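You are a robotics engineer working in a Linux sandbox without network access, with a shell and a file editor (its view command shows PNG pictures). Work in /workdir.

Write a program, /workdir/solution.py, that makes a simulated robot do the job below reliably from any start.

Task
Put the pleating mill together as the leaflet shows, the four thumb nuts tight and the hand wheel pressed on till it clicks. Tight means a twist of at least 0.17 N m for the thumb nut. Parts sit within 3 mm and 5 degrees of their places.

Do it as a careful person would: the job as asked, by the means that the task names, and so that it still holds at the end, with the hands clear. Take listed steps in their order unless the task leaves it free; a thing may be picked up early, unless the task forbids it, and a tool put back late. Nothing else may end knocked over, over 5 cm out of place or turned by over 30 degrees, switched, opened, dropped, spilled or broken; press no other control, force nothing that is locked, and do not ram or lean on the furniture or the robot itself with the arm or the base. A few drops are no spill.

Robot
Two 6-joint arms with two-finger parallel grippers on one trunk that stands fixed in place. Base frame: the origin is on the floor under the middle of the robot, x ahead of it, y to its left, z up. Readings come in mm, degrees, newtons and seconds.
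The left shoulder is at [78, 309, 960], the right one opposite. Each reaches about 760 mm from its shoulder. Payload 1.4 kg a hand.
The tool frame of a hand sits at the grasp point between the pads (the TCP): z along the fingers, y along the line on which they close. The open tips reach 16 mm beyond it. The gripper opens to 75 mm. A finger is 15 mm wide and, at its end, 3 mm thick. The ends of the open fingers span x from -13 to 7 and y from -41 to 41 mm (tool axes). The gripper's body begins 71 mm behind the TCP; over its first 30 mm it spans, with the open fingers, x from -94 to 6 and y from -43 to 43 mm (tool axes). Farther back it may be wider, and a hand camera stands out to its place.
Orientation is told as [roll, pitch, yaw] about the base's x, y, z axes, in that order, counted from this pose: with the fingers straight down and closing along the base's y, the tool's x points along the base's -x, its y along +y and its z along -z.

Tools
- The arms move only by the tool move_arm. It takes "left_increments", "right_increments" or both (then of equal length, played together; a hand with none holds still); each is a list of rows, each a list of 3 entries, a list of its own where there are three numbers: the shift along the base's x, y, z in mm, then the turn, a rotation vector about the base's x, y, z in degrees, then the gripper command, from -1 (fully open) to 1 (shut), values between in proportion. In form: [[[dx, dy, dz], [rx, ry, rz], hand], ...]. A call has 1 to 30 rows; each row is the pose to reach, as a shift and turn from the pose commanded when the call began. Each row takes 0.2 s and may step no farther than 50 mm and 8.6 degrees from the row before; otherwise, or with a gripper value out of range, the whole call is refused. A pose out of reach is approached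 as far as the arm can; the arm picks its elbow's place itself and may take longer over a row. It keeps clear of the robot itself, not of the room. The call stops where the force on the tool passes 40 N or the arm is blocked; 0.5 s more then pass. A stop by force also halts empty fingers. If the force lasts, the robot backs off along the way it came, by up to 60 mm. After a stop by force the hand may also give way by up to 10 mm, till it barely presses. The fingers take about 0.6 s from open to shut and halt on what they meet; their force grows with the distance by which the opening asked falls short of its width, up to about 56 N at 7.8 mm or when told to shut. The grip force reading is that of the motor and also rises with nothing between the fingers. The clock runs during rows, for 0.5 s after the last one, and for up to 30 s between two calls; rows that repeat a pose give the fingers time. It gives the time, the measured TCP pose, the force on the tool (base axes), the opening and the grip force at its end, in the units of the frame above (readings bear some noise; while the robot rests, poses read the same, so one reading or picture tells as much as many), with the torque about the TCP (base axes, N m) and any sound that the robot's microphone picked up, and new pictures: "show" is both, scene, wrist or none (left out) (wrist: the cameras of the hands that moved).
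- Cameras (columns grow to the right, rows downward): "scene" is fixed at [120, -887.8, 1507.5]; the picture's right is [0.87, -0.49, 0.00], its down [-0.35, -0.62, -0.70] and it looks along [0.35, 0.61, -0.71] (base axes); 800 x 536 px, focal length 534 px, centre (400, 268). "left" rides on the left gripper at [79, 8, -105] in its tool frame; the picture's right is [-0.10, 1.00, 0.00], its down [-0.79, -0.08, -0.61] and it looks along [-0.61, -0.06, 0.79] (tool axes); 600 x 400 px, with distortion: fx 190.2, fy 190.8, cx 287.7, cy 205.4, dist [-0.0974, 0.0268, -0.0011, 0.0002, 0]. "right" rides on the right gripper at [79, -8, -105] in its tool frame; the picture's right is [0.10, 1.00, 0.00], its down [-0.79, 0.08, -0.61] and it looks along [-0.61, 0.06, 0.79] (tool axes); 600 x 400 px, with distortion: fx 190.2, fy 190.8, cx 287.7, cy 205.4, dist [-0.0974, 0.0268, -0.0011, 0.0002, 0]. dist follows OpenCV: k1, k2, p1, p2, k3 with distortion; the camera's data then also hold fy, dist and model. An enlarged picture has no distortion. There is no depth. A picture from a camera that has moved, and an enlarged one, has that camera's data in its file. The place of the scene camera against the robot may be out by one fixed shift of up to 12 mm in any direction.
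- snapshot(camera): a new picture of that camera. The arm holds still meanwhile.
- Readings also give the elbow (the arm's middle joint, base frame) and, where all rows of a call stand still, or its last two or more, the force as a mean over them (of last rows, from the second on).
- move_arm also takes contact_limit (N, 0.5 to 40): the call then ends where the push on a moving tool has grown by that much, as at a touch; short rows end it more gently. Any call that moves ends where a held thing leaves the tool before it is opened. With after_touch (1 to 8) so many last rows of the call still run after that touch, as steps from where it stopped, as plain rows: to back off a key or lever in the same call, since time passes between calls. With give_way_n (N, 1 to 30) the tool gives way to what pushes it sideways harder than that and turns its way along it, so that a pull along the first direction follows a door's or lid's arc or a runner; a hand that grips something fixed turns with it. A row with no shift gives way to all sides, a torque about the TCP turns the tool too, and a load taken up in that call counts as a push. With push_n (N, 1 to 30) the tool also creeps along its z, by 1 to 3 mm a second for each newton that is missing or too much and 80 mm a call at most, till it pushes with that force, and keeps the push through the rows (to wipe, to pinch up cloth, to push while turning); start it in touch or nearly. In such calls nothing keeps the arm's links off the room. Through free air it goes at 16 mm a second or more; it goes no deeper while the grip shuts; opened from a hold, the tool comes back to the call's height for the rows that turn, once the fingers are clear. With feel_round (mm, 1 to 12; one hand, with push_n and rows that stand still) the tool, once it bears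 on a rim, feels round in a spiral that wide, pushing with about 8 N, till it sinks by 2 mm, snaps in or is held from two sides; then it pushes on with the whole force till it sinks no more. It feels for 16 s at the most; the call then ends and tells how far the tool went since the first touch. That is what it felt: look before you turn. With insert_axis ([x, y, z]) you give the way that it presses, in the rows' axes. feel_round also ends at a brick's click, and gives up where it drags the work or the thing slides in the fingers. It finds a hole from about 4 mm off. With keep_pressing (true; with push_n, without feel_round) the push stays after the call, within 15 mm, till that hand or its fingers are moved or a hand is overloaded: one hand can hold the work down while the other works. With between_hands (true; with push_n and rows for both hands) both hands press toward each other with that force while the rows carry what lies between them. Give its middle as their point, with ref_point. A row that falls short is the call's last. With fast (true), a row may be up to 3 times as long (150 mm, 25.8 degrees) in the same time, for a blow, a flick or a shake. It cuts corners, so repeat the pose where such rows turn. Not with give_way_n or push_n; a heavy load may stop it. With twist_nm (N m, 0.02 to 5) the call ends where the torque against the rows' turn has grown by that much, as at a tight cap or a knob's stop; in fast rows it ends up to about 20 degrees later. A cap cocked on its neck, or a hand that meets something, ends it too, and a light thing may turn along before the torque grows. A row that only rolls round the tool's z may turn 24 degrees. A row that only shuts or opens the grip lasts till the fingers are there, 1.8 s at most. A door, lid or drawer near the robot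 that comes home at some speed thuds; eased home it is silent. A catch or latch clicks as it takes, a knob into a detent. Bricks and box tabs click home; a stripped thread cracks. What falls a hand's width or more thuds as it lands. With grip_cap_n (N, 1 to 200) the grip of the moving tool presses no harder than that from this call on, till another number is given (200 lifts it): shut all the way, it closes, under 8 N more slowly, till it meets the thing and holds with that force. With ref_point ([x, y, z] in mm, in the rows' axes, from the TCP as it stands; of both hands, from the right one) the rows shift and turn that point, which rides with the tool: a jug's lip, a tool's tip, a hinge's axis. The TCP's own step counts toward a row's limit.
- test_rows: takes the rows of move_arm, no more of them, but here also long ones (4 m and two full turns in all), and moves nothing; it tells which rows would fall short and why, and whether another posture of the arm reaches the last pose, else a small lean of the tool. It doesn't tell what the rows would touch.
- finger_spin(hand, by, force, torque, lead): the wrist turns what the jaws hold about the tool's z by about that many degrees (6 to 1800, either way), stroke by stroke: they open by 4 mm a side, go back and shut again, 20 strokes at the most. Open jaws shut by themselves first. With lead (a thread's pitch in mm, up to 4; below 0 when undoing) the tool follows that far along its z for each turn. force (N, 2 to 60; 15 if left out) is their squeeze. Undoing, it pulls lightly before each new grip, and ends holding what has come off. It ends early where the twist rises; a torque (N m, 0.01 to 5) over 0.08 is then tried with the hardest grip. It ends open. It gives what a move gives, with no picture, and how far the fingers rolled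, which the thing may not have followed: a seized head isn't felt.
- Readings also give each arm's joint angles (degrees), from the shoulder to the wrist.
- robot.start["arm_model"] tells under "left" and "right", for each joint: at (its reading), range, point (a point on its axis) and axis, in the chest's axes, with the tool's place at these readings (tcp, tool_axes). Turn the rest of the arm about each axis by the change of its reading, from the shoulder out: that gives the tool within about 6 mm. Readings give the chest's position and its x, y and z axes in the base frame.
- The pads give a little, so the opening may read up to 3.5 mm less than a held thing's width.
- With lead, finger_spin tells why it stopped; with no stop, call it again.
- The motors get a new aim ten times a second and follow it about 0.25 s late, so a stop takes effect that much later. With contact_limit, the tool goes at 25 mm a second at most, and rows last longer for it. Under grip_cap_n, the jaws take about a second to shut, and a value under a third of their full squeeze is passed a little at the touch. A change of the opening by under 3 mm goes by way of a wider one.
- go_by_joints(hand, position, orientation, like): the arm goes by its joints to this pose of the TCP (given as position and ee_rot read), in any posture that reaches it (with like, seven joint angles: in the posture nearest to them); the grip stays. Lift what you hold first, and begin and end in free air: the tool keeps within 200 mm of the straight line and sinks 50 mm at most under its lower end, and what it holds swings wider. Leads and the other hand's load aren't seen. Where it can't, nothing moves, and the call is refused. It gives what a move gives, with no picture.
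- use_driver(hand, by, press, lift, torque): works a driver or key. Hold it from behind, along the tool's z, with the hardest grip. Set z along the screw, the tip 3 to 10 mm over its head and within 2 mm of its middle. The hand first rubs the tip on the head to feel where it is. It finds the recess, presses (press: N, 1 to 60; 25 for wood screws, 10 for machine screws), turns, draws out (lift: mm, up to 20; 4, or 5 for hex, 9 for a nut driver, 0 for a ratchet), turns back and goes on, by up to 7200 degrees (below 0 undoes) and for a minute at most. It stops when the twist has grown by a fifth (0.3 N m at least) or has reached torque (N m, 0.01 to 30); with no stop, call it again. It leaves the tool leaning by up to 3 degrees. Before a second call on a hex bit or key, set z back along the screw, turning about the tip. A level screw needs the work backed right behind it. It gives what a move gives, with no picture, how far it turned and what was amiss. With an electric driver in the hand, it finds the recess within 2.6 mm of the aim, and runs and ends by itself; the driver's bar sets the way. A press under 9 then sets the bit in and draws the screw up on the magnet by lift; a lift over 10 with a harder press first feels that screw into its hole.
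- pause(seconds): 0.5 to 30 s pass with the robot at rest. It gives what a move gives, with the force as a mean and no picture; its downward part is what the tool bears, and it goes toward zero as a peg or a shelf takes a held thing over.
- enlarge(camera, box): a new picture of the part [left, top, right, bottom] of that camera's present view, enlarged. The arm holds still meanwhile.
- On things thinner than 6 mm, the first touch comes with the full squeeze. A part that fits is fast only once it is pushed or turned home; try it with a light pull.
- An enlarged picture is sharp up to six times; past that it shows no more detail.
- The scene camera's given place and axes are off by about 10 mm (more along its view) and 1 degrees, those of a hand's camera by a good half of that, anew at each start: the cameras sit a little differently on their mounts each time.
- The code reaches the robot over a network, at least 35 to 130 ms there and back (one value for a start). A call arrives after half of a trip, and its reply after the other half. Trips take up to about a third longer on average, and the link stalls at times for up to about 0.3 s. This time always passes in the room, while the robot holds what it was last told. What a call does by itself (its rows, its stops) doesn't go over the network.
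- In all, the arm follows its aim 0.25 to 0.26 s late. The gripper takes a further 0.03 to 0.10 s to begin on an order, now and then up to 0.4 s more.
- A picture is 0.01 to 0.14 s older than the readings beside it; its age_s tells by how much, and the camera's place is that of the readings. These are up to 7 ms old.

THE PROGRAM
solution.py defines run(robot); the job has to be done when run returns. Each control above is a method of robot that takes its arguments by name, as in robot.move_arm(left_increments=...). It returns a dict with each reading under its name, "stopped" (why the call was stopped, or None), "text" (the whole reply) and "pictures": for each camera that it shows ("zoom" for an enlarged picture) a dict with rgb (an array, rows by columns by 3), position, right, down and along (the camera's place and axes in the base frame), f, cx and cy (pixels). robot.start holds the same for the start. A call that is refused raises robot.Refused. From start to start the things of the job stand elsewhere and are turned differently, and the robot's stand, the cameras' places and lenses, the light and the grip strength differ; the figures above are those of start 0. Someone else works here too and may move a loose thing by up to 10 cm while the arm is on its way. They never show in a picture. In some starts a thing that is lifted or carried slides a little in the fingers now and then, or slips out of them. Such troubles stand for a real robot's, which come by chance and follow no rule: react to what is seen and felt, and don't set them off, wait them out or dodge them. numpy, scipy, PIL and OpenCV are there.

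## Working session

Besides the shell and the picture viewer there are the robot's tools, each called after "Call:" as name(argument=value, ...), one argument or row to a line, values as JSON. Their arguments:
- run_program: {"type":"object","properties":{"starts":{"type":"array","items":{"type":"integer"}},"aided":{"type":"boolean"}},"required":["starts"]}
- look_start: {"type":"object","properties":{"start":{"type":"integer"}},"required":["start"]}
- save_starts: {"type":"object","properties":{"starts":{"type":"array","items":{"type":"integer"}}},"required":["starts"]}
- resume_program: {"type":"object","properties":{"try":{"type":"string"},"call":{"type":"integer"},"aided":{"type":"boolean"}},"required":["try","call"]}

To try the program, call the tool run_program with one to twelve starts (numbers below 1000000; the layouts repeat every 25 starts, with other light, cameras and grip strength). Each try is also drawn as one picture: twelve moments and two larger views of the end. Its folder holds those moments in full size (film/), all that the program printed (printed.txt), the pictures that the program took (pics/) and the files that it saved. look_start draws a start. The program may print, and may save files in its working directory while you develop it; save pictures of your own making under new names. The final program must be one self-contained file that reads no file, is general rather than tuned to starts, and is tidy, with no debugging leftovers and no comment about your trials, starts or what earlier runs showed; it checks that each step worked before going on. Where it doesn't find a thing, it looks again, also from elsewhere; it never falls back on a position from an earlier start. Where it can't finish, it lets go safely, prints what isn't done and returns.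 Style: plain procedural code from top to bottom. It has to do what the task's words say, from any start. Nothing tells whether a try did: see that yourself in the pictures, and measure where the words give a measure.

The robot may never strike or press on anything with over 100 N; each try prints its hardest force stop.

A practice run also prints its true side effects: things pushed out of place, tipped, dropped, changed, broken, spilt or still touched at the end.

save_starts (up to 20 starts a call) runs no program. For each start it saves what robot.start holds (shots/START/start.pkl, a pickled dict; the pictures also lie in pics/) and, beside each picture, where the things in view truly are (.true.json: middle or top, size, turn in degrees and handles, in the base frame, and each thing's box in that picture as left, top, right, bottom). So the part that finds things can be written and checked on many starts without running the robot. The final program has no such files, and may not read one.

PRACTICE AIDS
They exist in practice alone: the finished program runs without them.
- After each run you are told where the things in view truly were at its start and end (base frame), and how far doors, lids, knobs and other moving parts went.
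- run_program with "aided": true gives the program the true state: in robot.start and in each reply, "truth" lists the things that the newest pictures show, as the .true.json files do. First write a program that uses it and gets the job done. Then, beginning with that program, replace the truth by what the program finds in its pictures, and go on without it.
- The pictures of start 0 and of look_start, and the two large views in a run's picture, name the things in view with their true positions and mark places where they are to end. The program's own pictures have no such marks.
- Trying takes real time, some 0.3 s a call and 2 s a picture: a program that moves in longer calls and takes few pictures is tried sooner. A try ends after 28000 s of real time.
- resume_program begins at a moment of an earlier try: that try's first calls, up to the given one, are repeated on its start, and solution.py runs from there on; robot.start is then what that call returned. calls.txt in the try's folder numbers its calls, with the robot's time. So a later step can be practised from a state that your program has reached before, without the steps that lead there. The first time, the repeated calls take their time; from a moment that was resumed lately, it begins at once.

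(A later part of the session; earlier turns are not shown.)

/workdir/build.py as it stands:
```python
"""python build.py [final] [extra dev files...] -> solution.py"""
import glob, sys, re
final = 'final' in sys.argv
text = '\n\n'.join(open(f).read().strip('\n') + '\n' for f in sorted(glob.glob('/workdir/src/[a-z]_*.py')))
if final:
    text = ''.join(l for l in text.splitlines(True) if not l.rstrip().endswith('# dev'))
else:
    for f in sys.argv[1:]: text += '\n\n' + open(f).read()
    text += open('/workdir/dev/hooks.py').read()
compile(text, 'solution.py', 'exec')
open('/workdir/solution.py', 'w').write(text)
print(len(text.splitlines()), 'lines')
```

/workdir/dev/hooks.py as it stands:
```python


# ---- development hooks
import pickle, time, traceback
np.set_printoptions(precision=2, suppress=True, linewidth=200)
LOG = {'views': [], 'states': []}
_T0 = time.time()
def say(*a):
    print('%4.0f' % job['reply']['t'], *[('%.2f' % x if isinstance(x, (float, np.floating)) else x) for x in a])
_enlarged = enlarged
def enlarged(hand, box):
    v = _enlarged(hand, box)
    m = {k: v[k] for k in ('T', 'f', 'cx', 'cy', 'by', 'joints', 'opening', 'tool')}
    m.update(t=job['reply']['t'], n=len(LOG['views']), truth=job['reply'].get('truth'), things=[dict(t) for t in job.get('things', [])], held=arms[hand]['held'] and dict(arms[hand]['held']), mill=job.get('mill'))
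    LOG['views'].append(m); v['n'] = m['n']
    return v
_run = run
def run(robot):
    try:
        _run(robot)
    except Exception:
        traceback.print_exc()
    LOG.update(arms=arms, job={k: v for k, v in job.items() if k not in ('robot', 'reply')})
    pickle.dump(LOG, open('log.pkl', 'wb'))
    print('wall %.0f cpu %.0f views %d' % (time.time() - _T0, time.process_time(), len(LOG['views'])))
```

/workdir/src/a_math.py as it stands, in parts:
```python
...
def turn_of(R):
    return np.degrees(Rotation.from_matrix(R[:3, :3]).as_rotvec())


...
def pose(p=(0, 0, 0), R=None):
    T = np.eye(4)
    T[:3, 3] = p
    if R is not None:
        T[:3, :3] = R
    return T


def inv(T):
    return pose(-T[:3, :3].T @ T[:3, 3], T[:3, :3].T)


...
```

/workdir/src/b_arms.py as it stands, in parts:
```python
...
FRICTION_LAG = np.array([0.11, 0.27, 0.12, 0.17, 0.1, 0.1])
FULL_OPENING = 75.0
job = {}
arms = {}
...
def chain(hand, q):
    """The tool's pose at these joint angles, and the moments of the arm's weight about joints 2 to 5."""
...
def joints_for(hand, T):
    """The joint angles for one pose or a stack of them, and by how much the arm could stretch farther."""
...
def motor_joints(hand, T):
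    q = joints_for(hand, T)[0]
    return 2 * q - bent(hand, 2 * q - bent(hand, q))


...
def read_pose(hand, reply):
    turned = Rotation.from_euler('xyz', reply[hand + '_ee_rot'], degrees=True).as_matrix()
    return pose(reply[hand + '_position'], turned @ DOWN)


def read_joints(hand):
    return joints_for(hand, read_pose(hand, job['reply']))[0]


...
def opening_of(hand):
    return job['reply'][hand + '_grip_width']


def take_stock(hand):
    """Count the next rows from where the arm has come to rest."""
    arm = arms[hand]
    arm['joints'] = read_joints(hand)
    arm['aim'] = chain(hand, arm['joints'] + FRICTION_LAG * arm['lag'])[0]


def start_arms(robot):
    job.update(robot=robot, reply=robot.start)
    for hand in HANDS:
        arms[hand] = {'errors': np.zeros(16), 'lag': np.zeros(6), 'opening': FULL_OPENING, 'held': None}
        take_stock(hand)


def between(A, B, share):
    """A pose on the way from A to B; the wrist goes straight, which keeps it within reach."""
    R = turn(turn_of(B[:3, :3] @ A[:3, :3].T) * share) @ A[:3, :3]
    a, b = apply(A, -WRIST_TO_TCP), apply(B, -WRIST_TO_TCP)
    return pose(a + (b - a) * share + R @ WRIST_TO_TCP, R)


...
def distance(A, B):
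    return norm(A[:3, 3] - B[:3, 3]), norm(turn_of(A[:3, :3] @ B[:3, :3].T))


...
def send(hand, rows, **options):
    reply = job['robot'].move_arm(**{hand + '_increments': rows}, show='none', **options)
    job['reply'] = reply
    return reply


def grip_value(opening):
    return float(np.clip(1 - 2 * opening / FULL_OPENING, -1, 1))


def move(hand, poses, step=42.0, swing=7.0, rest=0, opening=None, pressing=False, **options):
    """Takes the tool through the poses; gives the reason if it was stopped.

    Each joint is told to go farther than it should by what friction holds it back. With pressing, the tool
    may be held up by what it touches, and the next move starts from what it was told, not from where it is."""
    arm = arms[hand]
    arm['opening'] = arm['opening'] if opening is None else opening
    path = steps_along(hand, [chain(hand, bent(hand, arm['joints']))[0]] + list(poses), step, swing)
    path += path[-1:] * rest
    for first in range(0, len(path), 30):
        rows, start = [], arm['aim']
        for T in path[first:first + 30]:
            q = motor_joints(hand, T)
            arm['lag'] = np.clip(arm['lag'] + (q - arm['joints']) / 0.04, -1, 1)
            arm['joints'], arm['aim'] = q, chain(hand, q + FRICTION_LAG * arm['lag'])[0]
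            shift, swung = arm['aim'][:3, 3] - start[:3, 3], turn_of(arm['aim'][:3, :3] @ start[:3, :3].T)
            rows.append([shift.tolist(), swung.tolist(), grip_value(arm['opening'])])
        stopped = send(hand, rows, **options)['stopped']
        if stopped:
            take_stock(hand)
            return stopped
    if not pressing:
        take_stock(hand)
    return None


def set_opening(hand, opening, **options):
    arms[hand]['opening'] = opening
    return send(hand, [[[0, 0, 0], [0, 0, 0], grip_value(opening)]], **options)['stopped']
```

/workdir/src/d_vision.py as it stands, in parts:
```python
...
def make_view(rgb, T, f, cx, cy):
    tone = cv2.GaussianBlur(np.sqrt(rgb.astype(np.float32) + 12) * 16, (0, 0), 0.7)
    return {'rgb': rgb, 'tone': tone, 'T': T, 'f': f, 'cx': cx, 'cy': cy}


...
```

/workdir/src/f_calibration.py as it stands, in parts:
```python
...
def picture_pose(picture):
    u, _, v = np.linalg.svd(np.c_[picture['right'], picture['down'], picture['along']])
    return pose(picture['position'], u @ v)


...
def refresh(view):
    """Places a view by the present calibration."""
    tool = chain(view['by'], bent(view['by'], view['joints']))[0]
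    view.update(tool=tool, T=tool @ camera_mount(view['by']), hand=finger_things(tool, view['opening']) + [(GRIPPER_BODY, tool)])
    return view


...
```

```bash
cd /workdir && cat src/e_parts.py src/f_calibration.py src/z_run.py dev/dv.py
```

```text
# ---------------------------------------------------------------- the parts and the hand
# The mill's frame lies on the base plate amid the four posts: x toward the tray, y to the left, z up.
# A part's frame lies in the middle of its underside (a roller's or the wheel's on its axis), turned as in the mill.

TABLE = 720.0
BASE_TOP = TABLE + 11.0
POST_TOP = 102.0
POSTS = [(26, 43), (26, -43), (-26, 43), (-26, -43)]


def base_shape():
    shape = new_shape()
    for z in (-2, -9):
        add_loop(shape, rectangle(-82, 82, -62, 62, z), 2.0, gap=6)
    add_solid(shape, np.vstack([box_corners([a - 84, b - 64, c - 11], [84 - a, 64 - b, -c]) for a, b, c in 1.4 - 1.4 * np.eye(3)]))
    for x, y in POSTS:
        add_circle(shape, [73 * np.sign(x), 53 * np.sign(y), 0.5], 3.95)
        add_rod(shape, [x, y, 0], POST_TOP - 1.3, 4.0, ends=(), gap=4)
        add_circle(shape, [x, y, POST_TOP], 2.9)
        pin = [-44 + 14 * np.sign(x), 23 * np.sign(y)]
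        add_rod(shape, pin + [0], 44.5, 2.5, ends=(), gap=4)
        add_circle(shape, pin + [45.7], 1.7)
    return shape


def block_shape(low, high, gap=3.0):
    shape = new_shape()
    add_box(shape, low, high, gap)
    return shape


def drilled_shape(size, holes, radius):
    shape = block_shape([-size[0] / 2, -size[1] / 2, 0], [size[0] / 2, size[1] / 2, size[2]])
    for x, y in holes:
        for z in (0, size[2]):
            add_circle(shape, [x, y, z], radius)
    return shape


def cheek_shape():
    shape = new_shape()
    half = [(5.4, 18.7), (5.4, 45.5), (7.4, 45.5), (7.4, 55.5), (9.4, 58), (35, 58), (35, 0)]
    profile = np.array(half + [(-x, z) for x, z in half[::-1]])
    for y in (-9, 9):
        add_loop(shape, np.c_[profile[:, 0], np.full(len(profile), y), profile[:, 1]])
    for x, z in profile:
        add_line(shape, [x, -9, z], [x, 9, z])
    add_solid(shape, box_corners([-35, -9, 0], [35, 9, 18.7]))
    for side in (-1, 1):
        add_solid(shape, box_corners([5.4 * side, -9, 0], [35 * side, 9, 45.5]))
        add_solid(shape, [[side * x, y, z] for x, z in half[3:] + [(7.4, 0)] for y in (-9, 9)])
        for z in (0, 58):
            add_circle(shape, [26 * side, 0, z], 4.5)
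    return shape


def roller_shape(journals):
    shape = new_shape()
    add_rod(shape, [0, -31.6, 0], 63.2, 12.8, axis=1, ends=())
    for y in (-33, 33):
        add_circle(shape, [0, y, 0], 10.5, axis=1)
    for start, end, radius in journals:
        add_rod(shape, [0, start, 0], end - start, radius, axis=1, ends=(1,), gap=2)
    return shape


def rounded(a, b, radius, z):
    corners = [(a - radius, b - radius), (radius - a, b - radius), (radius - a, radius - b), (a - radius, radius - b)]
    return np.array([[x + radius * np.cos(t), y + radius * np.sin(t), z]
                     for k, (x, y) in enumerate(corners) for t in (k + np.linspace(0, 1, 4)) * np.pi / 2])


def tray_shape():
    shape = new_shape()
    top, bottom = rounded(25, 27.5, 4.5, 21.3), rounded(24.7, 27.2, 4.5, 0.7)
    for loop in (top, bottom, rounded(22.3, 24.8, 2.5, 21.3)):
        add_loop(shape, loop)
    add_solid(shape, np.vstack([top, bottom]))
    for x, y in grid([-20.4, 20.4], [-22.9, 22.9]):
        add_line(shape, [x, y, 3], [x, y, 19], 4.5)
    return shape


def plate_shape():
    shape = drilled_shape((74, 108, 4.2), POSTS, 4.75)
    add_rod(shape, [0, 0, 4.2], 19.8, 7.6, gap=2)
    return shape


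def spring_shape():
    shape = new_shape()
    add_rod(shape, [0, 0, 0], 20, 7.6, gap=1.5)
    for z in (0, 20):
        add_circle(shape, [0, 0, z], 4.35, gap=1.5)
    return shape


def nut_shape():
    shape = new_shape()
    add_rod(shape, [0, 0, 5], 11, 11.7, gap=1.5)
    add_rod(shape, [0, 0, 0], 5, 7.7, ends=(0,), gap=1.5)
    for z in (0, 16):
        add_circle(shape, [0, 0, z], 4.0, gap=1.5)
    return shape


def wheel_shape():
    shape = new_shape()
    add_rod(shape, [0, -9, 0], 18, 20.5, axis=1, gap=2)
    add_circle(shape, [0, 9, 0], 4.5, axis=1)
    return shape


def rack_shape():
    shape = new_shape()
    add_box(shape, [-86, -55.5, 0], [78, 55.5, 6], gap=4)
    for y in (-46.5, 37):
        add_box(shape, [-18, y, 6], [78, y + 9.5, 24], gap=4)
    for x in (-80, -44):
        add_solid(shape, box_corners([x, -8.5, 6], [x + 4.5, 8.5, 12]))
    return shape


FINGER_BACK = np.array([[-6.33, 0.04, 15], [-10.32, 0.11, 11], [-17.49, 0.09, 3], [-23.57, 0.42, -4], [-39.79, 1.54, -22],
                        [-47.77, 2.07, -31]])
FINGER_RIDGE = np.array([[5.39, 2.77, 15], [5.28, 4.28, 7], [5.31, 5.54, 0], [5.02, 6.9, -7], [5.88, 8.03, -14],
                         [5.52, 11.84, -22], [5.65, 20.55, -43]])
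FINGER_TIP = np.array([[4.63, 0.67, 16], [5.09, 1.66, 16]])
FINGER_CUTS = [(16, -5.5, 0, 2.4, 2.4), (-20, -37.5, 1.4, 7.5, 10.7), (-32, -48.5, 2.1, 9.5, 16), (-45, -65, 3, 11, 21.6),
               (-56, -101, 5, 14, 24.5), (-72, -103, 5, 15, 25)]


def finger_outline(opening):
    """The edges of both fingers that the hand's camera sees well, in the tool's frame."""
    shape = new_shape()
    for side in (-1, 1):
        for line in (FINGER_BACK, FINGER_RIDGE, FINGER_TIP):
            points = (line + [0, opening / 2, 0]) * [1, side, 1]
            for a, b in zip(points[:-1], points[1:]):
                add_line(shape, a, b, gap=min(1.7, norm(b - a) / 3))
    return shape


def finger_shape(side):
    """One finger with its pad at y = 0; each cut gives z, the back edge's x, its inner and outer y, and the ridge's y."""
    shape = new_shape()
    cuts = [np.array([[6, 0, z], [x, inner, z], [x, outer, z], [6, ridge, z]]) * [1, side, 1] for z, x, inner, outer, ridge in FINGER_CUTS]
    add_loop(shape, cuts[0], gap=4)
    for lower, upper in zip(cuts[:-1], cuts[1:]):
        add_solid(shape, np.vstack([lower, upper]))
        for a, b in zip(lower, upper):
            add_line(shape, a, b, gap=4)
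    add_loop(shape, cuts[-1], gap=6)
    return shape


def palm_shape(hand):
    """The gripper's body, the wrist and the camera on its stalk."""
    shape, y = new_shape(), 8 * SIDE[hand]
    add_box(shape, [-94, -43, -92], [6, 43, -71], gap=7)
    add_rod(shape, [-44, 0, -200], 108, 32, gap=8)
    add_box(shape, [-15, y - 7, -134], [75, y + 7, -120], gap=7)
    add_box(shape, [72, y - 13, -138], [104, y + 13, -106], gap=7)
    return shape


SHAPES = {
    'base': base_shape(),
    'rack': rack_shape(),
    'cheek': cheek_shape(),
    'steel roller': roller_shape([(33, 53, 5.0), (-33, -57, 5.0), (-57, -68, 3.9)]),
    'brass roller': roller_shape([(33, 53, 6.5), (-33, -53, 6.5)]),
    'feed block': drilled_shape((55.6, 58, 36), grid([-14, 14], [-23, 23]), 3.0),
    'side guide': drilled_shape((46, 12, 16), [(-14, 0), (14, 0)], 3.0),
    'tray': tray_shape(),
    'pressure bar': drilled_shape((70, 18, 12), [(-26, 0), (26, 0)], 4.75),
    'spring': spring_shape(),
    'top plate': plate_shape(),
    'thumb nut': nut_shape(),
    'hand wheel': wheel_shape(),
}
FINGERS = {side: finger_shape(side) for side in (-1, 1)}
GRIPPER_BODY = block_shape([-94, -43, -92], [6, 43, -67])
PALMS = {hand: palm_shape(hand) for hand in HANDS}


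def finger_things(T, opening):
    return [(FINGERS[side], T @ pose([0, side * opening / 2, 0])) for side in (-1, 1)]


def hand_things(hand, T, opening):
    return finger_things(T, opening) + [(PALMS[hand], T)]
# ---------------------------------------------------------------- pictures

def picture_pose(picture):
    u, _, v = np.linalg.svd(np.c_[picture['right'], picture['down'], picture['along']])
    return pose(picture['position'], u @ v)


def camera_mount(hand, errors=None):
    """The camera's pose in the tool's frame."""
    arm, start = arms[hand], job['robot'].start
    if 'mount' not in arm:
        arm['mount'] = inv(read_pose(hand, start)) @ picture_pose(start['pictures'][hand])
    return nudged(np.eye(4), (arm['errors'] if errors is None else errors)[10:]) @ arm['mount']


def refresh(view):
    """Places a view by the present calibration."""
    tool = chain(view['by'], bent(view['by'], view['joints']))[0]
    view.update(tool=tool, T=tool @ camera_mount(view['by']), hand=finger_things(tool, view['opening']) + [(GRIPPER_BODY, tool)])
    return view


def enlarged(hand, box):
    job['reply'] = job['robot'].enlarge(camera=hand, box=[int(round(edge)) for edge in box])
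    picture = job['reply']['pictures']['zoom']
    view = make_view(picture['rgb'], None, picture['f'], picture['cx'], picture['cy'])
    view.update(by=hand, joints=read_joints(hand), opening=opening_of(hand))
    return refresh(view)


def look(hand, points, margin=6):
    """An enlarged picture from the hand's camera that shows these points."""
    lens = job['robot'].start['pictures'][hand]
    c = apply(inv(tool_pose(hand) @ camera_mount(hand)), points)
    xy = np.clip(c[:, :2] / np.maximum(c[:, 2:], 5), -1.5, 1.5)
    r2 = np.sum(xy ** 2, 1, keepdims=True)
    pixels = xy * (1 + lens['dist'][0] * r2 + lens['dist'][1] * r2 ** 2) * lens['f'] + [lens['cx'], lens['cy']]
    size = np.array(lens['rgb'].shape[1::-1], float)
    half = size / 2 * np.clip(np.max((np.ptp(pixels, axis=0) + 2 * margin) / size), 1 / 6, 0.62)
    middle = np.clip((pixels.min(0) + pixels.max(0)) / 2, half, size - half)
    return enlarged(hand, np.r_[middle - half, middle + half])


def look_wide(hand):
    """The part of the camera's view that lies before the finger tips."""
    lens = job['robot'].start['pictures'][hand]
    return enlarged(hand, np.array([-0.79, -1, 0.79, 0.05]) * lens['f'] + [lens['cx'], lens['cy']] * 2)


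def colour_mask(view, colour):
    """How much each pixel is of this colour, with the table taken as grey."""
    if 'hsv' not in view:
        rgb = cv2.GaussianBlur(view['rgb'].astype(np.float32), (0, 0), 0.8) + 2
        few = rgb[::6, ::6].reshape(-1, 3)
        plain = few[(np.ptp(few, axis=1) < 0.27 * few.max(1)) & (few.max(1) > 75)]
        view['hsv'] = cv2.cvtColor(rgb / np.float32(np.median(plain, 0) if len(plain) > 50 else 150), cv2.COLOR_RGB2HSV)
    hue, saturation, value = view['hsv'].transpose(2, 0, 1)
    if colour in HUES:
        middle, spread, least = HUES[colour]
        return np.clip(1.5 - np.abs(wrap(hue - middle)) / spread, 0, 1) * np.clip((saturation - least) / 0.12 + 0.5, 0, 1)
    low, high = GREYS[colour]
    level = np.clip(np.minimum(value - low, high - value) / 0.1 + 0.5, 0, 1)
    return level * np.clip(((0.33 if colour == 'black' else 0.2) - saturation) / 0.1 + 0.5, 0, 1)


HUES = {'red': (357, 13, 0.35), 'wood': (25, 11, 0.28), 'gold': (42, 13, 0.38), 'green': (140, 28, 0.3), 'blue': (220, 22, 0.4)}
GREYS = {'black': (-1, 0.56), 'grey': (0.45, 9), 'white': (1.1, 9)}


def mask_view(view, mask):
    """The view with a mask in place of its picture."""
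    plain = make_view(np.dstack([mask * 255] * 3).astype(np.uint8), view['T'], view['f'], view['cx'], view['cy'])
    return dict(plain, hand=view['hand'])


def peaks_on_plane(view, mask, height, radius, least, count):
    """The places at this height round which the mask is densest."""
    xs, ys = np.arange(240, 800, 2.0), np.arange(-800, 560, 2.0)
    points = grid(xs, ys, [height])
    pixels = project(view, points)
    inside = in_picture(view, pixels, 0) & ((points - view['T'][:3, 3]) @ view['T'][:3, 2] > 20)
    plane = sample(mask.astype(np.float32), pixels.reshape(len(xs), len(ys), 2)) * inside.reshape(len(xs), len(ys))
    plane = cv2.GaussianBlur(plane, (0, 0), radius / 3)
    tops = np.flatnonzero((plane >= cv2.dilate(plane, np.ones((int(radius) | 1,) * 2))) & (plane > least))
    return points[tops[np.argsort(-plane.ravel()[tops])[:count]]]


def best_match(view, shape, poses, moves, others=(), slack=2):
    """Of the poses, each shifted by each of the moves, the one that matches best, and its score."""
    scores = np.array([match_poses(view, shape, T, moves, others, slack) for T in poses])
    k, m = np.unravel_index(scores.argmax(), scores.shape)
    return shifted(poses[k], moves[m]), scores[k, m]


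# ---------------------------------------------------------------- calibration

ERROR_SPREAD = np.array([3, 3, 3, 3, 3, 3, 0.12, 0.15, 0.4, 0.5, 0.5, 0.25, 0.7, 0.12, 0.12, 0.15])


def fit_camera_mount(views):
    """How the camera sits against its given place, from pictures of the fingers at several openings."""
    views = [dict(view, T=arms[view['by']]['mount'], hand=[]) for view in views]
    shapes = [finger_outline(view['opening']) for view in views]
    T = np.eye(4)
    for reach, step, slack in ((16, 1.6, 4), (3, 0.6, 1)):
        moves = grid(*[span(reach, step)] * 3)
        scores = sum(match_poses(view, shape, T, moves, slack=slack, limit=40) for view, shape in zip(views, shapes))
        T = shifted(T, moves[scores.argmax()])
    T, share, _ = fit_shape(views, shapes, T, [8, 8, 8, 0.5, 0.5, 0.5], reaches=(8, 6, 5, 5, 4, 4, 3, 3, 2.5, 2, 2, 2))
    return offset(T, np.eye(4)), share


def find_base(view, guesses, yaws):
    """The base near one of the guessed places, in a view that may be some degrees off."""
    red = cv2.morphologyEx(colour_mask(view, 'red'), cv2.MORPH_CLOSE, np.ones((9, 9)))
    red = mask_view(view, cv2.morphologyEx(red, cv2.MORPH_OPEN, np.ones((13, 13))))
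    shape = SHAPES['base']
    rim = dict(shape, edges=shape['edges'][shape['edges'][:, 2] < -1])
    found = []
    for p in guesses:
        T, _ = best_match(red, rim, [pose(p, rz(yaw)) for yaw in yaws], grid(span(42, 3.5), span(42, 3.5), [0]), slack=5)
        T = fit_shape([red], rim, T, [20, 20, 20, 4, 4, 5], reaches=(20, 15, 12, 10, 8, 6, 4))[0]
        for reaches in ((14, 12, 10, 8, 6, 4, 3, 3, 2, 2), (6, 5, 4, 3, 3, 2, 2)):
            found.append(fit_shape([view], shape, T, [20, 20, 20, 5, 5, 5], reaches=reaches)[:2])
    return max(found, key=lambda fit: fit[1], default=(None, 0))


def calibrate():
    """The errors of both arms and the mill's place that best explain all sightings of the base."""
    hands = [hand for hand in HANDS if any(sighting[0] == hand for sighting in job['sightings'])]
    spread = np.concatenate([[200, 200, 50]] + [ERROR_SPREAD for _ in hands])
    place = [*job['mill'][:2, 3], yaw_of(job['mill'])]
    prior = np.concatenate([place] + [np.r_[np.zeros(10), arms[hand]['mount error']] for hand in hands])

    def misses(x):
        errors = {hand: x[3 + 16 * k:19 + 16 * k] for k, hand in enumerate(hands)}
        mounts = {hand: camera_mount(hand, errors[hand]) for hand in hands}
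        mill = pose([x[0], x[1], BASE_TOP], rz(x[2]))
        rows = [offset(mill, chain(hand, bent(hand, q, errors[hand]))[0] @ mounts[hand] @ seen) / [0.5, 0.5, 0.5, 0.14, 0.14, 0.14]
                for hand, q, seen in job['sightings']]
        return np.r_[np.ravel(rows), (x - prior) / spread]

    start = np.concatenate([place] + [arms[hand]['errors'] for hand in hands])
    result = least_squares(misses, start, x_scale=spread, loss='soft_l1', f_scale=2.5, ftol=1e-4, max_nfev=12)
    job['mill'] = pose([result.x[0], result.x[1], BASE_TOP], rz(result.x[2]))
    for k, hand in enumerate(hands):
        arms[hand]['errors'] = result.x[3 + 16 * k:19 + 16 * k]
    job['misses'] = result.fun  # dev


def note_sighting(view, T):
    job['sightings'].append((view['by'], view['joints'], inv(view['T']) @ T))
    calibrate()


def viewpoints(hand, target, ranges, tilts=(0, 12, 24, 36)):
    """Tool poses within reach from which the target lies before the finger tips, at one of these ranges."""
    poses = []
    for yaw, tilt, side, reach in grid([-60, -30, 0, 30, 60], tilts, [-18, 0, 18], ranges):
        R = rz(bearing(hand, target)) @ rx(side) @ ry(-tilt) @ rz(yaw) @ DOWN
        poses.append(pose(target - R @ (arms[hand]['mount'][:3, 3] + ry(-17) @ [0, 0, reach]), R))
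    poses = np.array(poses)
    return poses[(room_to_move(hand, poses) > 3) & (poses[:, 2, 3] > BASE_TOP + POST_TOP + 60)]


def calibrate_arm(hand, wanted):
    """Looks at the base from postures that differ as much as they can."""
    poses, used, good = viewpoints(hand, job['mill'][:3, 3], (285, 340)), [], 0
    joints = joints_for(hand, poses)[0]
    while good < wanted and len(used) < 2 * wanted:
        if used:
            k = np.argmax(np.min([norm((joints - q) * [2, 1, 1, 1, 1, 0.5]) for q in used], 0))
        else:
            k = np.argmin(norm(joints - np.median(joints, 0)))
        used.append(joints[k])
        move(hand, [poses[k]], opening=FULL_OPENING, rest=1)
        view = look(hand, apply(job['mill'], SHAPES['base']['corners']), 6 if good > 1 else 20)
        T, share = find_base(view, [job['mill'][:3, 3]], yaw_of(job['mill']) + span(6, 3))
        say('sighting', hand, share, offset(job['mill'], T))  # dev
        if share > 0.42:
            note_sighting(view, T)
            good += 1
    return good >= 3
# ---------------------------------------------------------------- the job

def park(hand):
    move(hand, [pose([330, 400 * SIDE[hand], 960], tool_turn(10 * SIDE[hand], 5))], opening=22)


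def look_at_fingers(hand):
    lens = job['robot'].start['pictures'][hand]
    return enlarged(hand, np.array([-0.62, -0.29, 0.62, 0.54]) * lens['f'] + [lens['cx'], lens['cy']] * 2)


def run(robot):
    start_arms(robot)
    job.update(sightings=[])
    for hand in ('left', 'right'):
        views = [look_at_fingers(hand)]
        if hand == 'left':
            park(hand)
        else:
            move(hand, [pose([400, -130, 990], tool_turn(8, 10))], opening=22, rest=1)
        views.append(look_at_fingers(hand))
        error, share = fit_camera_mount(views)
        say('mount', hand, error, share)  # dev
        arms[hand]['mount error'] = arms[hand]['errors'][10:] = error
    view = look_wide('right')
    T, share = find_base(view, peaks_on_plane(view, colour_mask(view, 'red'), BASE_TOP, 60, 0.3, 3), span(42, 6))
    say('base', T[:3, 3], turn_of(T), share)  # dev
    job['mill'] = pose([T[0, 3], T[1, 3], BASE_TOP], rz(yaw_of(T)))
    note_sighting(view, T)
    calibrate_arm('right', 5)
    for hand in HANDS:
        if hand == 'left':
            calibrate_arm('left', 5)
        for x, y, z, tilt in {'right': [(370, -130, 990, 0), (480, -150, 980, 24), (490, -440, 980, 24), (370, -460, 990, 0)], 'left': [(490, 150, 980, 24), (370, 190, 990, 0)]}[hand]:
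            T = pose([x, y, z], tool_turn(0, tilt))
            move(hand, [T], rest=1)
            say('survey', room_to_move(hand, T), offset(T, tool_pose(hand)))  # dev
            look_wide(hand)
        park(hand)
    say('mill', job['mill'][:3, 3], yaw_of(job['mill']), arms['right']['errors'], arms['left']['errors'], job['misses'][:-35].reshape(-1, 6).std(0))  # dev
import sys, pickle, glob, time
import numpy as np
np.set_printoptions(precision=2,suppress=True,linewidth=200)
for f in sorted(glob.glob('/workdir/src/[a-y]_*.py')): exec(compile(open(f).read(),f,'exec'))
from PIL import Image
def picview(p,T=None):
    if T is None:
        R=np.c_[p['right'],p['down'],p['along']]; u,_,v=np.linalg.svd(R); T=pose(p['position'],u@v)
    return make_view(p['rgb'],T,p['f'],p['cx'],p['cy'])
def draw(view,items,others=(),sc=2,img=None):
    if img is None: img=cv2.resize(view['rgb'],None,fx=sc,fy=sc,interpolation=cv2.INTER_CUBIC)
    for i,(sh,T) in enumerate(items):
        k=seen_edges(view,sh,T,list(others)+[it for j,it in enumerate(items) if j!=i])
        if not len(k): continue
        _,px,_=outline(view,sh['edges'][k],T)
        for u in (px+.5)*sc-.5: cv2.circle(img,(int(u[0]*16),int(u[1]*16)),14,[(0,255,0),(255,255,0),(0,255,255),(255,0,255)][i%4],-1,cv2.LINE_AA,4)
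    return img
def crop(img,view,sh,T,sc=2,m=15):
    u=(project(view,apply(T,sh['corners']))+.5)*sc
    a=np.maximum(u.min(0)-m,0).astype(int); b=(u.max(0)+m).astype(int); return img[a[1]:max(b[1],a[1]+2),a[0]:max(b[0],a[0]+2)]
def save(ims,cols=2,out='/workdir/pics/m.png',W=None):
    ims=[m for m in ims if m.size]
    if W: ims=[cv2.resize(m,None,fx=min(W[0]/m.shape[1],W[1]/m.shape[0]),fy=min(W[0]/m.shape[1],W[1]/m.shape[0]),interpolation=cv2.INTER_AREA) for m in ims]
    w=max(m.shape[1] for m in ims);h=max(m.shape[0] for m in ims)
    O=np.zeros((h*((len(ims)+cols-1)//cols),w*cols,3),'u1')
    for i,m in enumerate(ims): O[i//cols*h:i//cols*h+m.shape[0],i%cols*w:i%cols*w+m.shape[1]]=m
    Image.fromarray(O).save(out)
def fit_geo(build,G,names,obs,iters=5,reach=(4,3,2.5,2,2),spread=(20,20,20,10,10,10),verbose=True):
    """obs: list of [view,T,others]"""
    G=dict(G)
    for it in range(iters):
        rc=reach[min(it,len(reach)-1)]
        sh=build(G); dsh=[build({**G,n:G[n]+1e-3}) for n in names]
        A=np.eye(len(names))*1.0; b=np.zeros(len(names)); ss=[]
        for o in obs:
            v,T,others=o
            T,s,n=fit_shape([v],sh,T,np.array(spread,float),others,reaches=(rc,rc,rc)); o[1]=T; ss.append(s)
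            k=seen_edges(v,sh,T,others)
            if len(k)<10: continue
            P,px,nr=outline(v,sh['edges'][k],T); gap,w=find_edges(v,px,nr,rc); w=w/(1+(gap/(.35*rc))**2)**2
            J=pixel_rates(v,P,nr,T)
            D=np.array([np.sum((outline(v,d['edges'][k],T)[1]-px)*nr,1)/1e-3 if len(d['edges'])==len(sh['edges']) else 0*gap for d in dsh]).T
            H=J.T@(J*w[:,None])+np.diag(1/np.square(spread)); Pm=lambda X: X-J@np.linalg.solve(H,J.T@(X*(w[:,None] if X.ndim>1 else w)))
            D2=Pm(D); A+=D2.T@(D2*w[:,None]); b+=D2.T@(w*gap)
        d=np.linalg.solve(A,b)*1.3
        for n,x in zip(names,d): G[n]+=x
        if verbose and (it==iters-1): print('share %.3f'%np.mean(ss),{n:round(float(G[n]),2) for n in names})
    return G
```

View /workdir/start0/pics/000_scene.png

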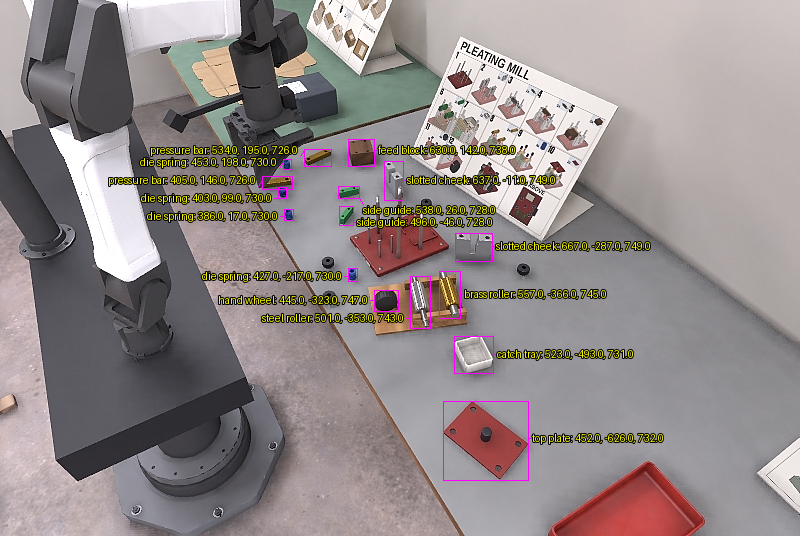

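```bash
cd /workdir && ls runs runs/007* pics dev && cat ls_truth.py && python ls_truth.py 0 2>/dev/null | head -40
```

```text
dev:
base0.py
basefit.pkl
basefit2.pkl
dv.py
fitbase.py
geo1.py
geo2.py
geo3.py
geo4.py
geo5.py
hooks.py
kin0.py
kinfit.py
kinfit2.py
lib0.py
meas0.py
mont.py
mounts.pkl
t_base.py
t_fingers.py
trk.py

pics:
m.png
m1.png
m2.png

runs:
001_start0
003_start0
004_start0
005_start0
006_start0
006_start1
006_start10
006_start11
006_start2
006_start3
006_start4
006_start5
006_start6
006_start7
006_start8
006_start9
007_start1
007_start11
007_start4
007_start9

runs/007_start1:
calls.txt
film
film.png
log.pkl
pics
printed.txt
solution.py

runs/007_start11:
calls.txt
film
film.png
log.pkl
pics
printed.txt
solution.py

runs/007_start4:
calls.txt
film
film.png
log.pkl
pics
printed.txt
solution.py

runs/007_start9:
calls.txt
film
film.png
log.pkl
pics
printed.txt
solution.py
import json,pickle,sys
for i in range(12):
    T={}
    for c in ['scene','left','right']:
        for t in json.load(open(f'shots/{i}/pics/000_{c}.true.json'))['things']:
            T[(t['name'],tuple(t['centre']))]=t
    s=pickle.load(open(f'shots/{i}/start.pkl','rb'))
    print(i,'chest',s['chest position'],'L',s['left_position'],'R',s['right_position'],'cam',s['pictures']['scene']['position'],s['pictures']['scene']['f'])
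    print('   ',' '.join(f"{k[0].split()[-1][:5]}({k[1][0]:.0f},{k[1][1]:.0f},{k[1][2]:.0f};{t['yaw']:.0f})" for k,t in sorted(T.items())))
0 chest [0.0, -0.1, 960.0] L [277.1, 439.1, 984.2] R [296.1, -150.0, 986.1] cam [ 120.  -887.8 1507.5] 533.6
    rolle(557,-366,745;-21) tray(523,-493,731;77) sprin(386,17,730;-152) sprin(403,99,730;-146) sprin(427,-217,730;162) sprin(453,198,730;54) block(630,142,738;72) wheel(445,-323,747;91) bar(405,146,726;-106) bar(534,195,726;101) guide(496,-46,728;127) guide(538,26,728;81) cheek(637,-11,749;-7) cheek(667,-287,749;-125) rolle(501,-353,743;-16) plate(452,-626,732;-73)
1 chest [-0.1, -0.0, 959.9] L [268.2, 52.3, 987.2] R [282.8, -178.4, 1011.0] cam [  -32.7 -1145.1  1571.4] 736.3
    rolle(669,-325,745;9) tray(535,-470,731;-92) sprin(332,-77,730;60) sprin(341,-240,730;-82) sprin(497,224,730;-172) sprin(532,62,730;-128) block(657,24,738;-115) wheel(550,-342,747;120) bar(552,-43,726;108) bar(653,-207,726;-144) guide(435,48,728;134) guide(477,-11,728;-95) cheek(370,-134,749;102) cheek(578,142,749;-101) rolle(614,-340,743;14) plate(447,-583,732;-103)
2 chest [-0.1, 0.1, 959.9] L [273.4, 27.0, 988.9] R [333.7, -211.0, 986.8] cam [ -181.  -1075.9  1522.6] 736.3
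    rolle(612,-373,745;4) tray(602,-589,731;78) sprin(340,88,730;-164) sprin(382,5,730;175) sprin(455,-36,730;98) sprin(527,102,730;115) block(479,35,738;-139) wheel(493,-382,747;115) bar(346,-162,726;47) bar(703,-88,726;16) guide(477,208,728;-123) guide(626,-6,728;20) cheek(357,-249,749;-86) cheek(393,-62,749;60) rolle(556,-385,743;9) plate(410,-562,732;-28)
3 chest [-0.0, -0.1, 960.0] L [271.8, 444.7, 982.6] R [331.4, -214.6, 986.5] cam [ 439.  -801.6 1470.2] 573.2
    rolle(591,-275,745;-14) tray(681,-443,731;26) sprin(410,49,730;127) sprin(453,28,730;-8) sprin(458,236,730;178) sprin(550,37,730;26) block(636,236,738;-138) wheel(475,-246,747;98) bar(476,121,726;63) bar(576,121,726;-140) guide(383,156,728;178) guide(390,231,728;-87) cheek(458,289,749;-67) cheek(650,-109,749;121) rolle(534,-268,743;-9) plate(356,-126,732;-9)
4 chest [0.1, -0.1, 960.0] L [257.7, 464.7, 1025.4] R [313.3, -115.3, 987.0] cam [ 397.3  778.8 1464.7] 604.8
    rolle(616,-211,745;1) tray(644,-71,731;102) sprin(436,413,730;-149) sprin(473,-93,730;159) sprin(603,205,730;70) sprin(708,136,730;-22) block(596,384,738;58) wheel(496,-212,747;112) bar(433,182,726;129) bar(610,137,726;160) guide(487,322,728;-118) guide(536,205,728;15) cheek(360,14,749;106) cheek(430,259,749;-82) rolle(559,-219,743;6) plate(397,-276,732;-177)
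5 chest [-0.0, 0.0, 960.1] L [288.8, 420.8, 984.7] R [329.3, -217.7, 986.6] cam [  -25.  -1474.6  1839.1] 736.3
    rolle(603,-398,745;-19) tray(551,-547,731;85) sprin(354,160,730;-179) sprin(399,60,730;-59) sprin(459,-15,730;-176) sprin(481,-260,730;101) block(597,181,738;-24) wheel(490,-358,747;92) bar(499,143,726;-38) bar(556,7,726;-1) guide(416,218,728;173) guide(515,249,728;-26) cheek(614,68,749;91) cheek(666,-57,749;-180) rolle(547,-386,743;-14) plate(373,-540,732;-97)
6 chest [0.0, -0.0, 960.1] L [272.5, 448.1, 1024.0] R [293.4, -158.1, 1031.1] cam [  98.6  439.6 1688.7] 736.3
    rolle(659,-249,745;20) tray(585,-503,731;-94) sprin(368,-134,730;125) sprin(454,210,730;29) sprin(510,199,730;112) sprin(577,261,730;164) block(655,210,738;-48) wheel(547,-290,747;132) bar(356,96,726;164) bar(526,136,726;88) guide(351,258,728;-85) guide(505,81,728;-167) cheek(458,56,749;167) cheek(684,-45,749;-135) rolle(608,-275,743;25) plate(445,-546,732;53)
7 chest [0.1, -0.0, 960.1] L [267.0, 452.4, 984.4] R [290.0, -165.2, 1010.3] cam [ 285.8 -747.4 1563.5] 558.6
    rolle(608,-298,745;-17) tray(381,-361,731;89) sprin(344,-187,730;-9) sprin(400,234,730;161) sprin(513,107,730;-133) sprin(571,156,730;100) block(627,280,738;32) wheel(494,-262,747;94) bar(672,-146,726;-125) bar(692,8,726;-156) guide(362,163,728;-15) guide(656,173,728;-105) cheek(457,212,749;-153) cheek(605,-54,749;-9) rolle(552,-288,743;-12) plate(600,-473,732;96)
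8 chest [-0.0, -0.1, 960.0] L [258.8, 82.2, 987.4] R [281.2, -178.9, 1023.8] cam [  17.1 -717.5 1422. ] 602.7
    rolle(649,-325,745;-10) tray(590,-469,731;10) sprin(335,-133,730;125) sprin(444,-208,730;57) sprin(584,87,730;-136) sprin(648,3,730;160) block(598,155,738;-78) wheel(531,-304,747;101) bar(336,169,726;-177) bar(403,226,726;118) guide(355,296,728;14) guide(518,261,728;170) cheek(403,87,749;39) cheek(675,-70,749;27) rolle(591,-322,743;-5) plate(373,-405,732;-116)
9 chest [0.0, 0.1, 960.1] L [313.3, 111.7, 987.2] R [291.8, -161.8, 986.7] cam [ 305.4  805.8 1147.4] 615.5
    rolle(581,-294,745;16) tray(400,-495,731;-158) sprin(340,59,730;118) sprin(405,289,730;-113) sprin(440,291,730;-154) sprin(648,-25,730;39) block(671,187,738;-1) wheel(465,-327,747;127) bar(489,141,726;-157) bar(539,342,726;-97) guide(545,226,728;-96) guide(661,40,728;66) cheek(398,153,749;-169) cheek(687,-149,749;-111) rolle(528,-317,743;21) plate(353,-325,732;100)
10 chest [-0.1, -0.1, 960.0] L [296.3, 151.4, 1028.9] R [297.6, -150.5, 986.8] cam [ 306.2 -209.3 1764.4] 612.7
    rolle(506,-234,745;2) tray(673,-155,731;5) sprin(353,72,730;123) sprin(378,-127,730;169) sprin(542,106,730;-64) sprin(566,183,730;-19) block(664,174,738;-104) wheel(386,-239,747;114) bar(465,284,726;-59) bar(663,86,726;177) guide(432,215,728;145) guide(453,110,728;-164) cheek(380,146,749;167) cheek(403,16,749;-71) rolle(449,-244,743;7) plate(542,-418,732;110)
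11 chest [0.0, 0.0, 960.0] L [298.2, 148.9, 1012.2] R [266.6, -453.1, 987.1] cam [ 388.7 -920.  1430.6] 514.3
    rolle(599,-347,745;2) tray(523,-244,731;96) sprin(392,88,730;-100) sprin(437,-145,730;-46) sprin(514,132,730;-119) sprin(584,134,730;-165) block(486,269,738;30) wheel(479,-351,747;113) bar(439,147,726;62) bar(631,53,726;-10) guide(422,50,728;109) guide(618,213,728;-138) cheek(560,31,749;-16) cheek(710,178,749;22) rolle(542,-357,743;7) plate(541,-576,732;-10)
```

```bash
cd /workdir && python - <<'E'
import re
s=open('src/f_calibration.py').read()
s=s.replace("""    job['reply'] = job['robot'].enlarge(camera=hand, box=[int(round(edge)) for edge in box])
    picture = job['reply']['pictures']['zoom']
    view = make_view(picture['rgb'], None, picture['f'], picture['cx'], picture['cy'])
    view.update(by=hand, joints=read_joints(hand), opening=opening_of(hand))
    return refresh(view)
""","""    reply = job['robot'].enlarge(camera=hand, box=[int(round(edge)) for edge in box])
    job['last'] = reply  # dev
    picture = reply['pictures']['zoom']
    view = make_view(picture['rgb'], None, picture['f'], picture['cx'], picture['cy'])
    view.update(by=hand, joints=joints_for(hand, picture_pose(picture) @ inv(arms[hand]['mount']))[0], opening=opening_of(hand))
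    return refresh(view)
""")
s=s.replace("""    arm, start = arms[hand], job['robot'].start
    if 'mount' not in arm:
        arm['mount'] = inv(read_pose(hand, start)) @ picture_pose(start['pictures'][hand])
    return nudged""","""    arm = arms[hand]
    return nudged""")
s=s.replace("""def picture_pose(picture):
    u, _, v = np.linalg.svd(np.c_[picture['right'], picture['down'], picture['along']])
    return pose(picture['position'], u @ v)


""","")
open('src/f_calibration.py','w').write(s)
s=open('src/b_arms.py').read()
s=s.replace("""def read_joints(hand):""","""def picture_pose(picture):
    u, _, v = np.linalg.svd(np.c_[picture['right'], picture['down'], picture['along']])
    return pose(picture['position'], u @ v)


def read_joints(hand):""")
s=s.replace("""'opening': FULL_OPENING, 'held': None}
""","""'opening': FULL_OPENING, 'held': None,
                      'mount': inv(read_pose(hand, robot.start)) @ picture_pose(robot.start['pictures'][hand])}
""")
open('src/b_arms.py','w').write(s)
s=open('dev/hooks.py').read()
s=s.replace("truth=job['reply'].get('truth')","truth=job['last'].get('truth'), read=read_joints(hand)").replace("('robot', 'reply')","('robot', 'reply', 'last')")
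open('dev/hooks.py','w').write(s)
E
python - <<'E'
import pickle,json,glob
s=pickle.load(open('/workdir/shots/0/start.pkl','rb'))
p=s['pictures']['right']; print({k:v for k,v in p.items() if k!='rgb'}); print(s['right_position'],s['right_ee_rot'], s['right_joint angles'])
for f in sorted(glob.glob('/workdir/runs/007_start1/pics/*.json')): print(f, open(f).read()[:600])
E
cat /workdir/runs/007_start1/calls.txt
```

```text
{'position': array([ 219.5, -156.5, 1092.5]), 'right': array([-0.0965,  0.9953, -0.0045]), 'down': array([0.7952, 0.0799, 0.601 ]), 'along': array([ 0.5985,  0.0545, -0.7993]), 'f': 190.2, 'cx': 287.7, 'cy': 205.4, 'fy': 190.8, 'dist': array([-0.0974,  0.0268, -0.0011,  0.0002,  0.    ]), 'model': 'radial', 'age_s': 0.034}
[296.1, -150.0, 986.1] [-0.4, 0.7, -0.1] [28.2, 10.7, 0.0, 91.5, 78.6, 90.0, 28.2]
/workdir/runs/007_start1/pics/000_left.json {"position": [188.3, 60.2, 1091.5], "right": [0.1004, 0.995, 0.0], "down": [0.7846, -0.0793, 0.6149], "along": [0.6118, -0.0617, -0.7886], "f": 190.2, "cx": 287.7, "cy": 205.4, "fy": 190.8, "dist": [-0.0974, 0.0268, -0.0011, 0.0002, 0], "model": "radial", "age_s": 0.028}
/workdir/runs/007_start1/pics/000_right.json {"position": [204.2, -186.3, 1116.1], "right": [-0.0929, 0.9956, 0.0055], "down": [0.7863, 0.07, 0.6139], "along": [0.6109, 0.0613, -0.7893], "f": 190.2, "cx": 287.7, "cy": 205.4, "fy": 190.8, "dist": [-0.0974, 0.0268, -0.0011, 0.0002, 0], "model": "radial", "age_s": 0.033}
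/workdir/runs/007_start1/pics/000_scene.json {"position": [-32.7, -1145.1, 1571.4], "right": [0.8649, -0.502, 0.0], "down": [-0.3011, -0.5188, -0.8002], "along": [0.4016, 0.6921, -0.5998], "f": 736.3, "cx": 400.0, "cy": 268.0, "age_s": 0.088}
/workdir/runs/007_start1/pics/001_zoom.json {"position": [188.3, 60.2, 1091.5], "right": [0.1001, 0.995, 0.0], "down": [0.7846, -0.0791, 0.615], "along": [0.6119, -0.0616, -0.7885], "f": 452.0, "cx": 299.2, "cy": 136.7, "age_s": 0.015}
1 0.1 s enlarge
```

```bash
cd /workdir && python build.py
```

```text
954 lines
```

Call:
run_program(
  starts=[1],
)

```text
start 1: the program ran to its end; ended at 10 s after 10 calls; force stops 0; side effects: none; picture: runs/008_start1/film.png
truly, at the start (base frame, mm): steel roller middle [614.0, -340.0, 743.0], turned 14.0 degrees; brass roller middle [669.0, -325.0, 745.0], turned 9.0 degrees; slotted cheek middle [578.0, 142.0, 749.0], turned -101.0 degrees; pressure bar middle [653.0, -207.0, 726.0], turned -144.0 degrees; side guide middle [477.0, -11.0, 728.0], turned -95.0 degrees; slotted cheek middle [370.0, -134.0, 749.0], turned 102.0 degrees; pressure bar middle [552.0, -43.0, 726.0], turned 108.0 degrees; side guide middle [435.0, 48.0, 728.0], turned 134.0 degrees; feed block middle [657.0, 24.0, 738.0], turned -115.0 degrees; catch tray middle [535.0, -470.0, 731.0], turned -92.0 degrees; top plate middle [447.0, -583.0, 732.0], turned -103.0 degrees; die spring middle [532.0, 62.0, 730.0], turned -128.0 degrees; die spring middle [497.0, 224.0, 730.0], turned -172.0 degrees; die spring middle [341.0, -240.0, 730.0], turned -82.0 degrees; die spring middle [332.0, -77.0, 730.0], turned 60.0 degrees; hand wheel middle [550.0, -342.0, 747.0], turned 120.0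 degrees
truly, at the end (base frame, mm): steel roller middle [614.0, -340.0, 743.0], turned 14.0 degrees; brass roller middle [669.0, -325.0, 745.0], turned 9.0 degrees; slotted cheek middle [578.0, 142.0, 749.0], turned -101.0 degrees; pressure bar middle [653.0, -207.0, 726.0], turned -144.0 degrees; side guide middle [477.0, -11.0, 728.0], turned -95.0 degrees; slotted cheek middle [370.0, -134.0, 749.0], turned 102.0 degrees; pressure bar middle [552.0, -43.0, 726.0], turned 108.0 degrees; side guide middle [435.0, 48.0, 728.0], turned 134.0 degrees; feed block middle [657.0, 24.0, 738.0], turned -115.0 degrees; catch tray middle [535.0, -470.0, 731.0], turned -92.0 degrees; top plate middle [447.0, -583.0, 732.0], turned -103.0 degrees; die spring middle [532.0, 62.0, 730.0], turned -128.0 degrees; die spring middle [497.0, 224.0, 730.0], turned -172.0 degrees; die spring middle [341.0, -240.0, 730.0], turned -82.0 degrees; die spring middle [332.0, -77.0, 730.0], turned 60.0 degrees; hand wheel middle [550.0, -342.0, 747.0], turned 120.0 degrees
   3 mount left [-2.25  2.68 -0.75  0.03  0.02  0.03] 0.88
   5 mount right [-2.2  -1.5   4.75 -0.07  0.18  1.04] 0.92
   5 base [ 520.04 -166.83  738.05] [ 1.9  -3.6  -1.09] 0.69
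   9 sighting right 0.68 [ 1.17 -0.32 -0.74  0.36  0.19 -0.13]
Traceback (most recent call last):
  File "solution.py", line 949, in run
    _run(robot)
    ~~~~^^^^^^^
  File "solution.py", line 919, in run
    calibrate_arm('right', 5)
    ~~~~~~~~~~~~~^^^^^^^^^^^^
  File "solution.py", line 880, in calibrate_arm
    move(hand, [poses[k]], opening=FULL_OPENING, rest=1)
    ~~~~^^^^^^^^^^^^^^^^^^^^^^^^^^^^^^^^^^^^^^^^^^^^^^^^
  File "solution.py", line 265, in move
    stopped = send(hand, rows, **options)['stopped']
              ~~~~^^^^^^^^^^^^^^^^^^^^^^^
  File "solution.py", line 239, in send
    reply = job['robot'].move_arm(**{hand + '_increments': rows}, show='none', **options)
Refused: row 1 steps farther than a row can; nothing moved
wall 24 cpu 5 views 6
```

```bash
cd /workdir && python - <<'E'
s=open('src/b_arms.py').read()
old=s[s.index("    path += path[-1:] * rest"):s.index("def set_opening")]
new='''    aims = [arm['aim']]
    for T in path + path[-1:] * rest:
        q = motor_joints(hand, T)
        arm['lag'], arm['joints'] = np.clip(arm['lag'] + (q - arm['joints']) / 0.04, -1, 1), q
        last, arm['aim'] = arm['aim'], chain(hand, q + FRICTION_LAG * arm['lag'])[0]
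        count = int(np.max(np.divide(distance(last, arm['aim']), [48, 8.3]))) + 1
        aims += [between(last, arm['aim'], (k + 1) / count) for k in range(count)]
    for first in range(0, len(aims) - 1, 30):
        start = aims[first]
        rows = [[(T[:3, 3] - start[:3, 3]).tolist(), turn_of(T[:3, :3] @ start[:3, :3].T).tolist(), grip_value(arm['opening'])]
                for T in aims[first + 1:first + 31]]
        stopped = send(hand, rows, **options)['stopped']
        if stopped:
            take_stock(hand)
            return stopped
    if not pressing:
        take_stock(hand)
    return None


'''
s=s.replace(old,new)
s=s.replace("""                      'mount': inv(read_pose(hand, robot.start)) @ picture_pose(robot.start['pictures'][hand])}
""","""                      'lens': robot.start['pictures'][hand],
                      'mount': inv(read_pose(hand, robot.start)) @ picture_pose(robot.start['pictures'][hand])}
""")
open('src/b_arms.py','w').write(s)
for f in ('src/f_calibration.py','src/z_run.py'):
    s=open(f).read().replace("job['robot'].start['pictures'][hand]","arms[hand]['lens']"); open(f,'w').write(s)
E
cat > dev/hooks.py <<'E'


# ---- development hooks
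import pickle, time, traceback, copy, base64, zlib
np.set_printoptions(precision=2, suppress=True, linewidth=200)
LOG = {'views': [], 'states': {}, 'calls': []}
_T0 = time.time()
_SAY = open('say.txt', 'w')
def say(*a):
    print('%4.0f c%d v%d' % (job['reply']['t'], len(LOG['calls']) + LOG.get('first', 0), len(LOG['views'])), *[('%.2f' % x if isinstance(x, (float, np.floating)) else x) for x in a], file=_SAY, flush=True)
def _slim(x):
    if isinstance(x, dict): return {k: _slim(v) for k, v in x.items() if k not in ('robot', 'last', 'pictures', 'tone', 'hsv', 'strength', 'hand', 'text', 'truth', 'arm_model') and not (k == 'rgb' and 'dist' not in x)}
    if isinstance(x, list): return [_slim(v) for v in x]
    return copy.deepcopy(x)
def mark(name):
    n = len(LOG['calls']) + LOG.get('first', 0)
    LOG['states'][n] = (name, pickle.dumps((arms, {k: (_slim(v) if k == 'reply' else v) for k, v in job.items() if k not in ('robot', 'last')})))
    say('MARK', name)
    pickle.dump(LOG, open('log.pkl', 'wb'))
class _Robot:
    def __init__(self, robot):
        self._r, self.start, self.Refused = robot, robot.start, robot.Refused
    def __getattr__(self, name):
        def call(**k):
            reply = getattr(self._r, name)(**k)
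            LOG['calls'].append((name, {a: b for a, b in k.items() if 'increments' not in a}, _slim(reply), reply.get('text')))
            if name != 'enlarge' and (reply.get('stopped') or reply.get('sound') or reply.get('sounds')): say('!!', name, reply.get('stopped'), reply.get('sound'), reply.get('sounds'))
            return reply
        return call
_enlarged = enlarged
def enlarged(hand, box):
    v = _enlarged(hand, box)
    m = {k: v[k] for k in ('T', 'f', 'cx', 'cy', 'by', 'joints', 'opening', 'tool')}
    m.update(t=job['reply']['t'], n=len(LOG['views']), truth=job['last'].get('truth'), read=read_joints(hand), things=copy.deepcopy(job.get('things', [])), held=copy.deepcopy(arms[hand]['held']), mill=job.get('mill'))
    LOG['views'].append(m); v['n'] = m['n']
    return v
_run = run
def run(robot):
    robot = _Robot(robot)
    try:
        if 'RESUME' in globals():
            a, j = pickle.loads(zlib.decompress(base64.b64decode(RESUME[1])))
            arms.update(a); job.update(j); job['robot'] = robot; LOG['first'] = RESUME[0]
            resumed()
        else:
            _run(robot)
    except Exception:
        traceback.print_exc(); traceback.print_exc(file=_SAY)
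    LOG.update(arms=arms, job={k: v for k, v in job.items() if k not in ('robot', 'reply', 'last')})
    pickle.dump(LOG, open('log.pkl', 'wb'))
    print('wall %.0f cpu %.0f views %d' % (time.time() - _T0, time.process_time(), len(LOG['views'])))
    _SAY.close()
E
python build.py
```

```text
984 lines
```

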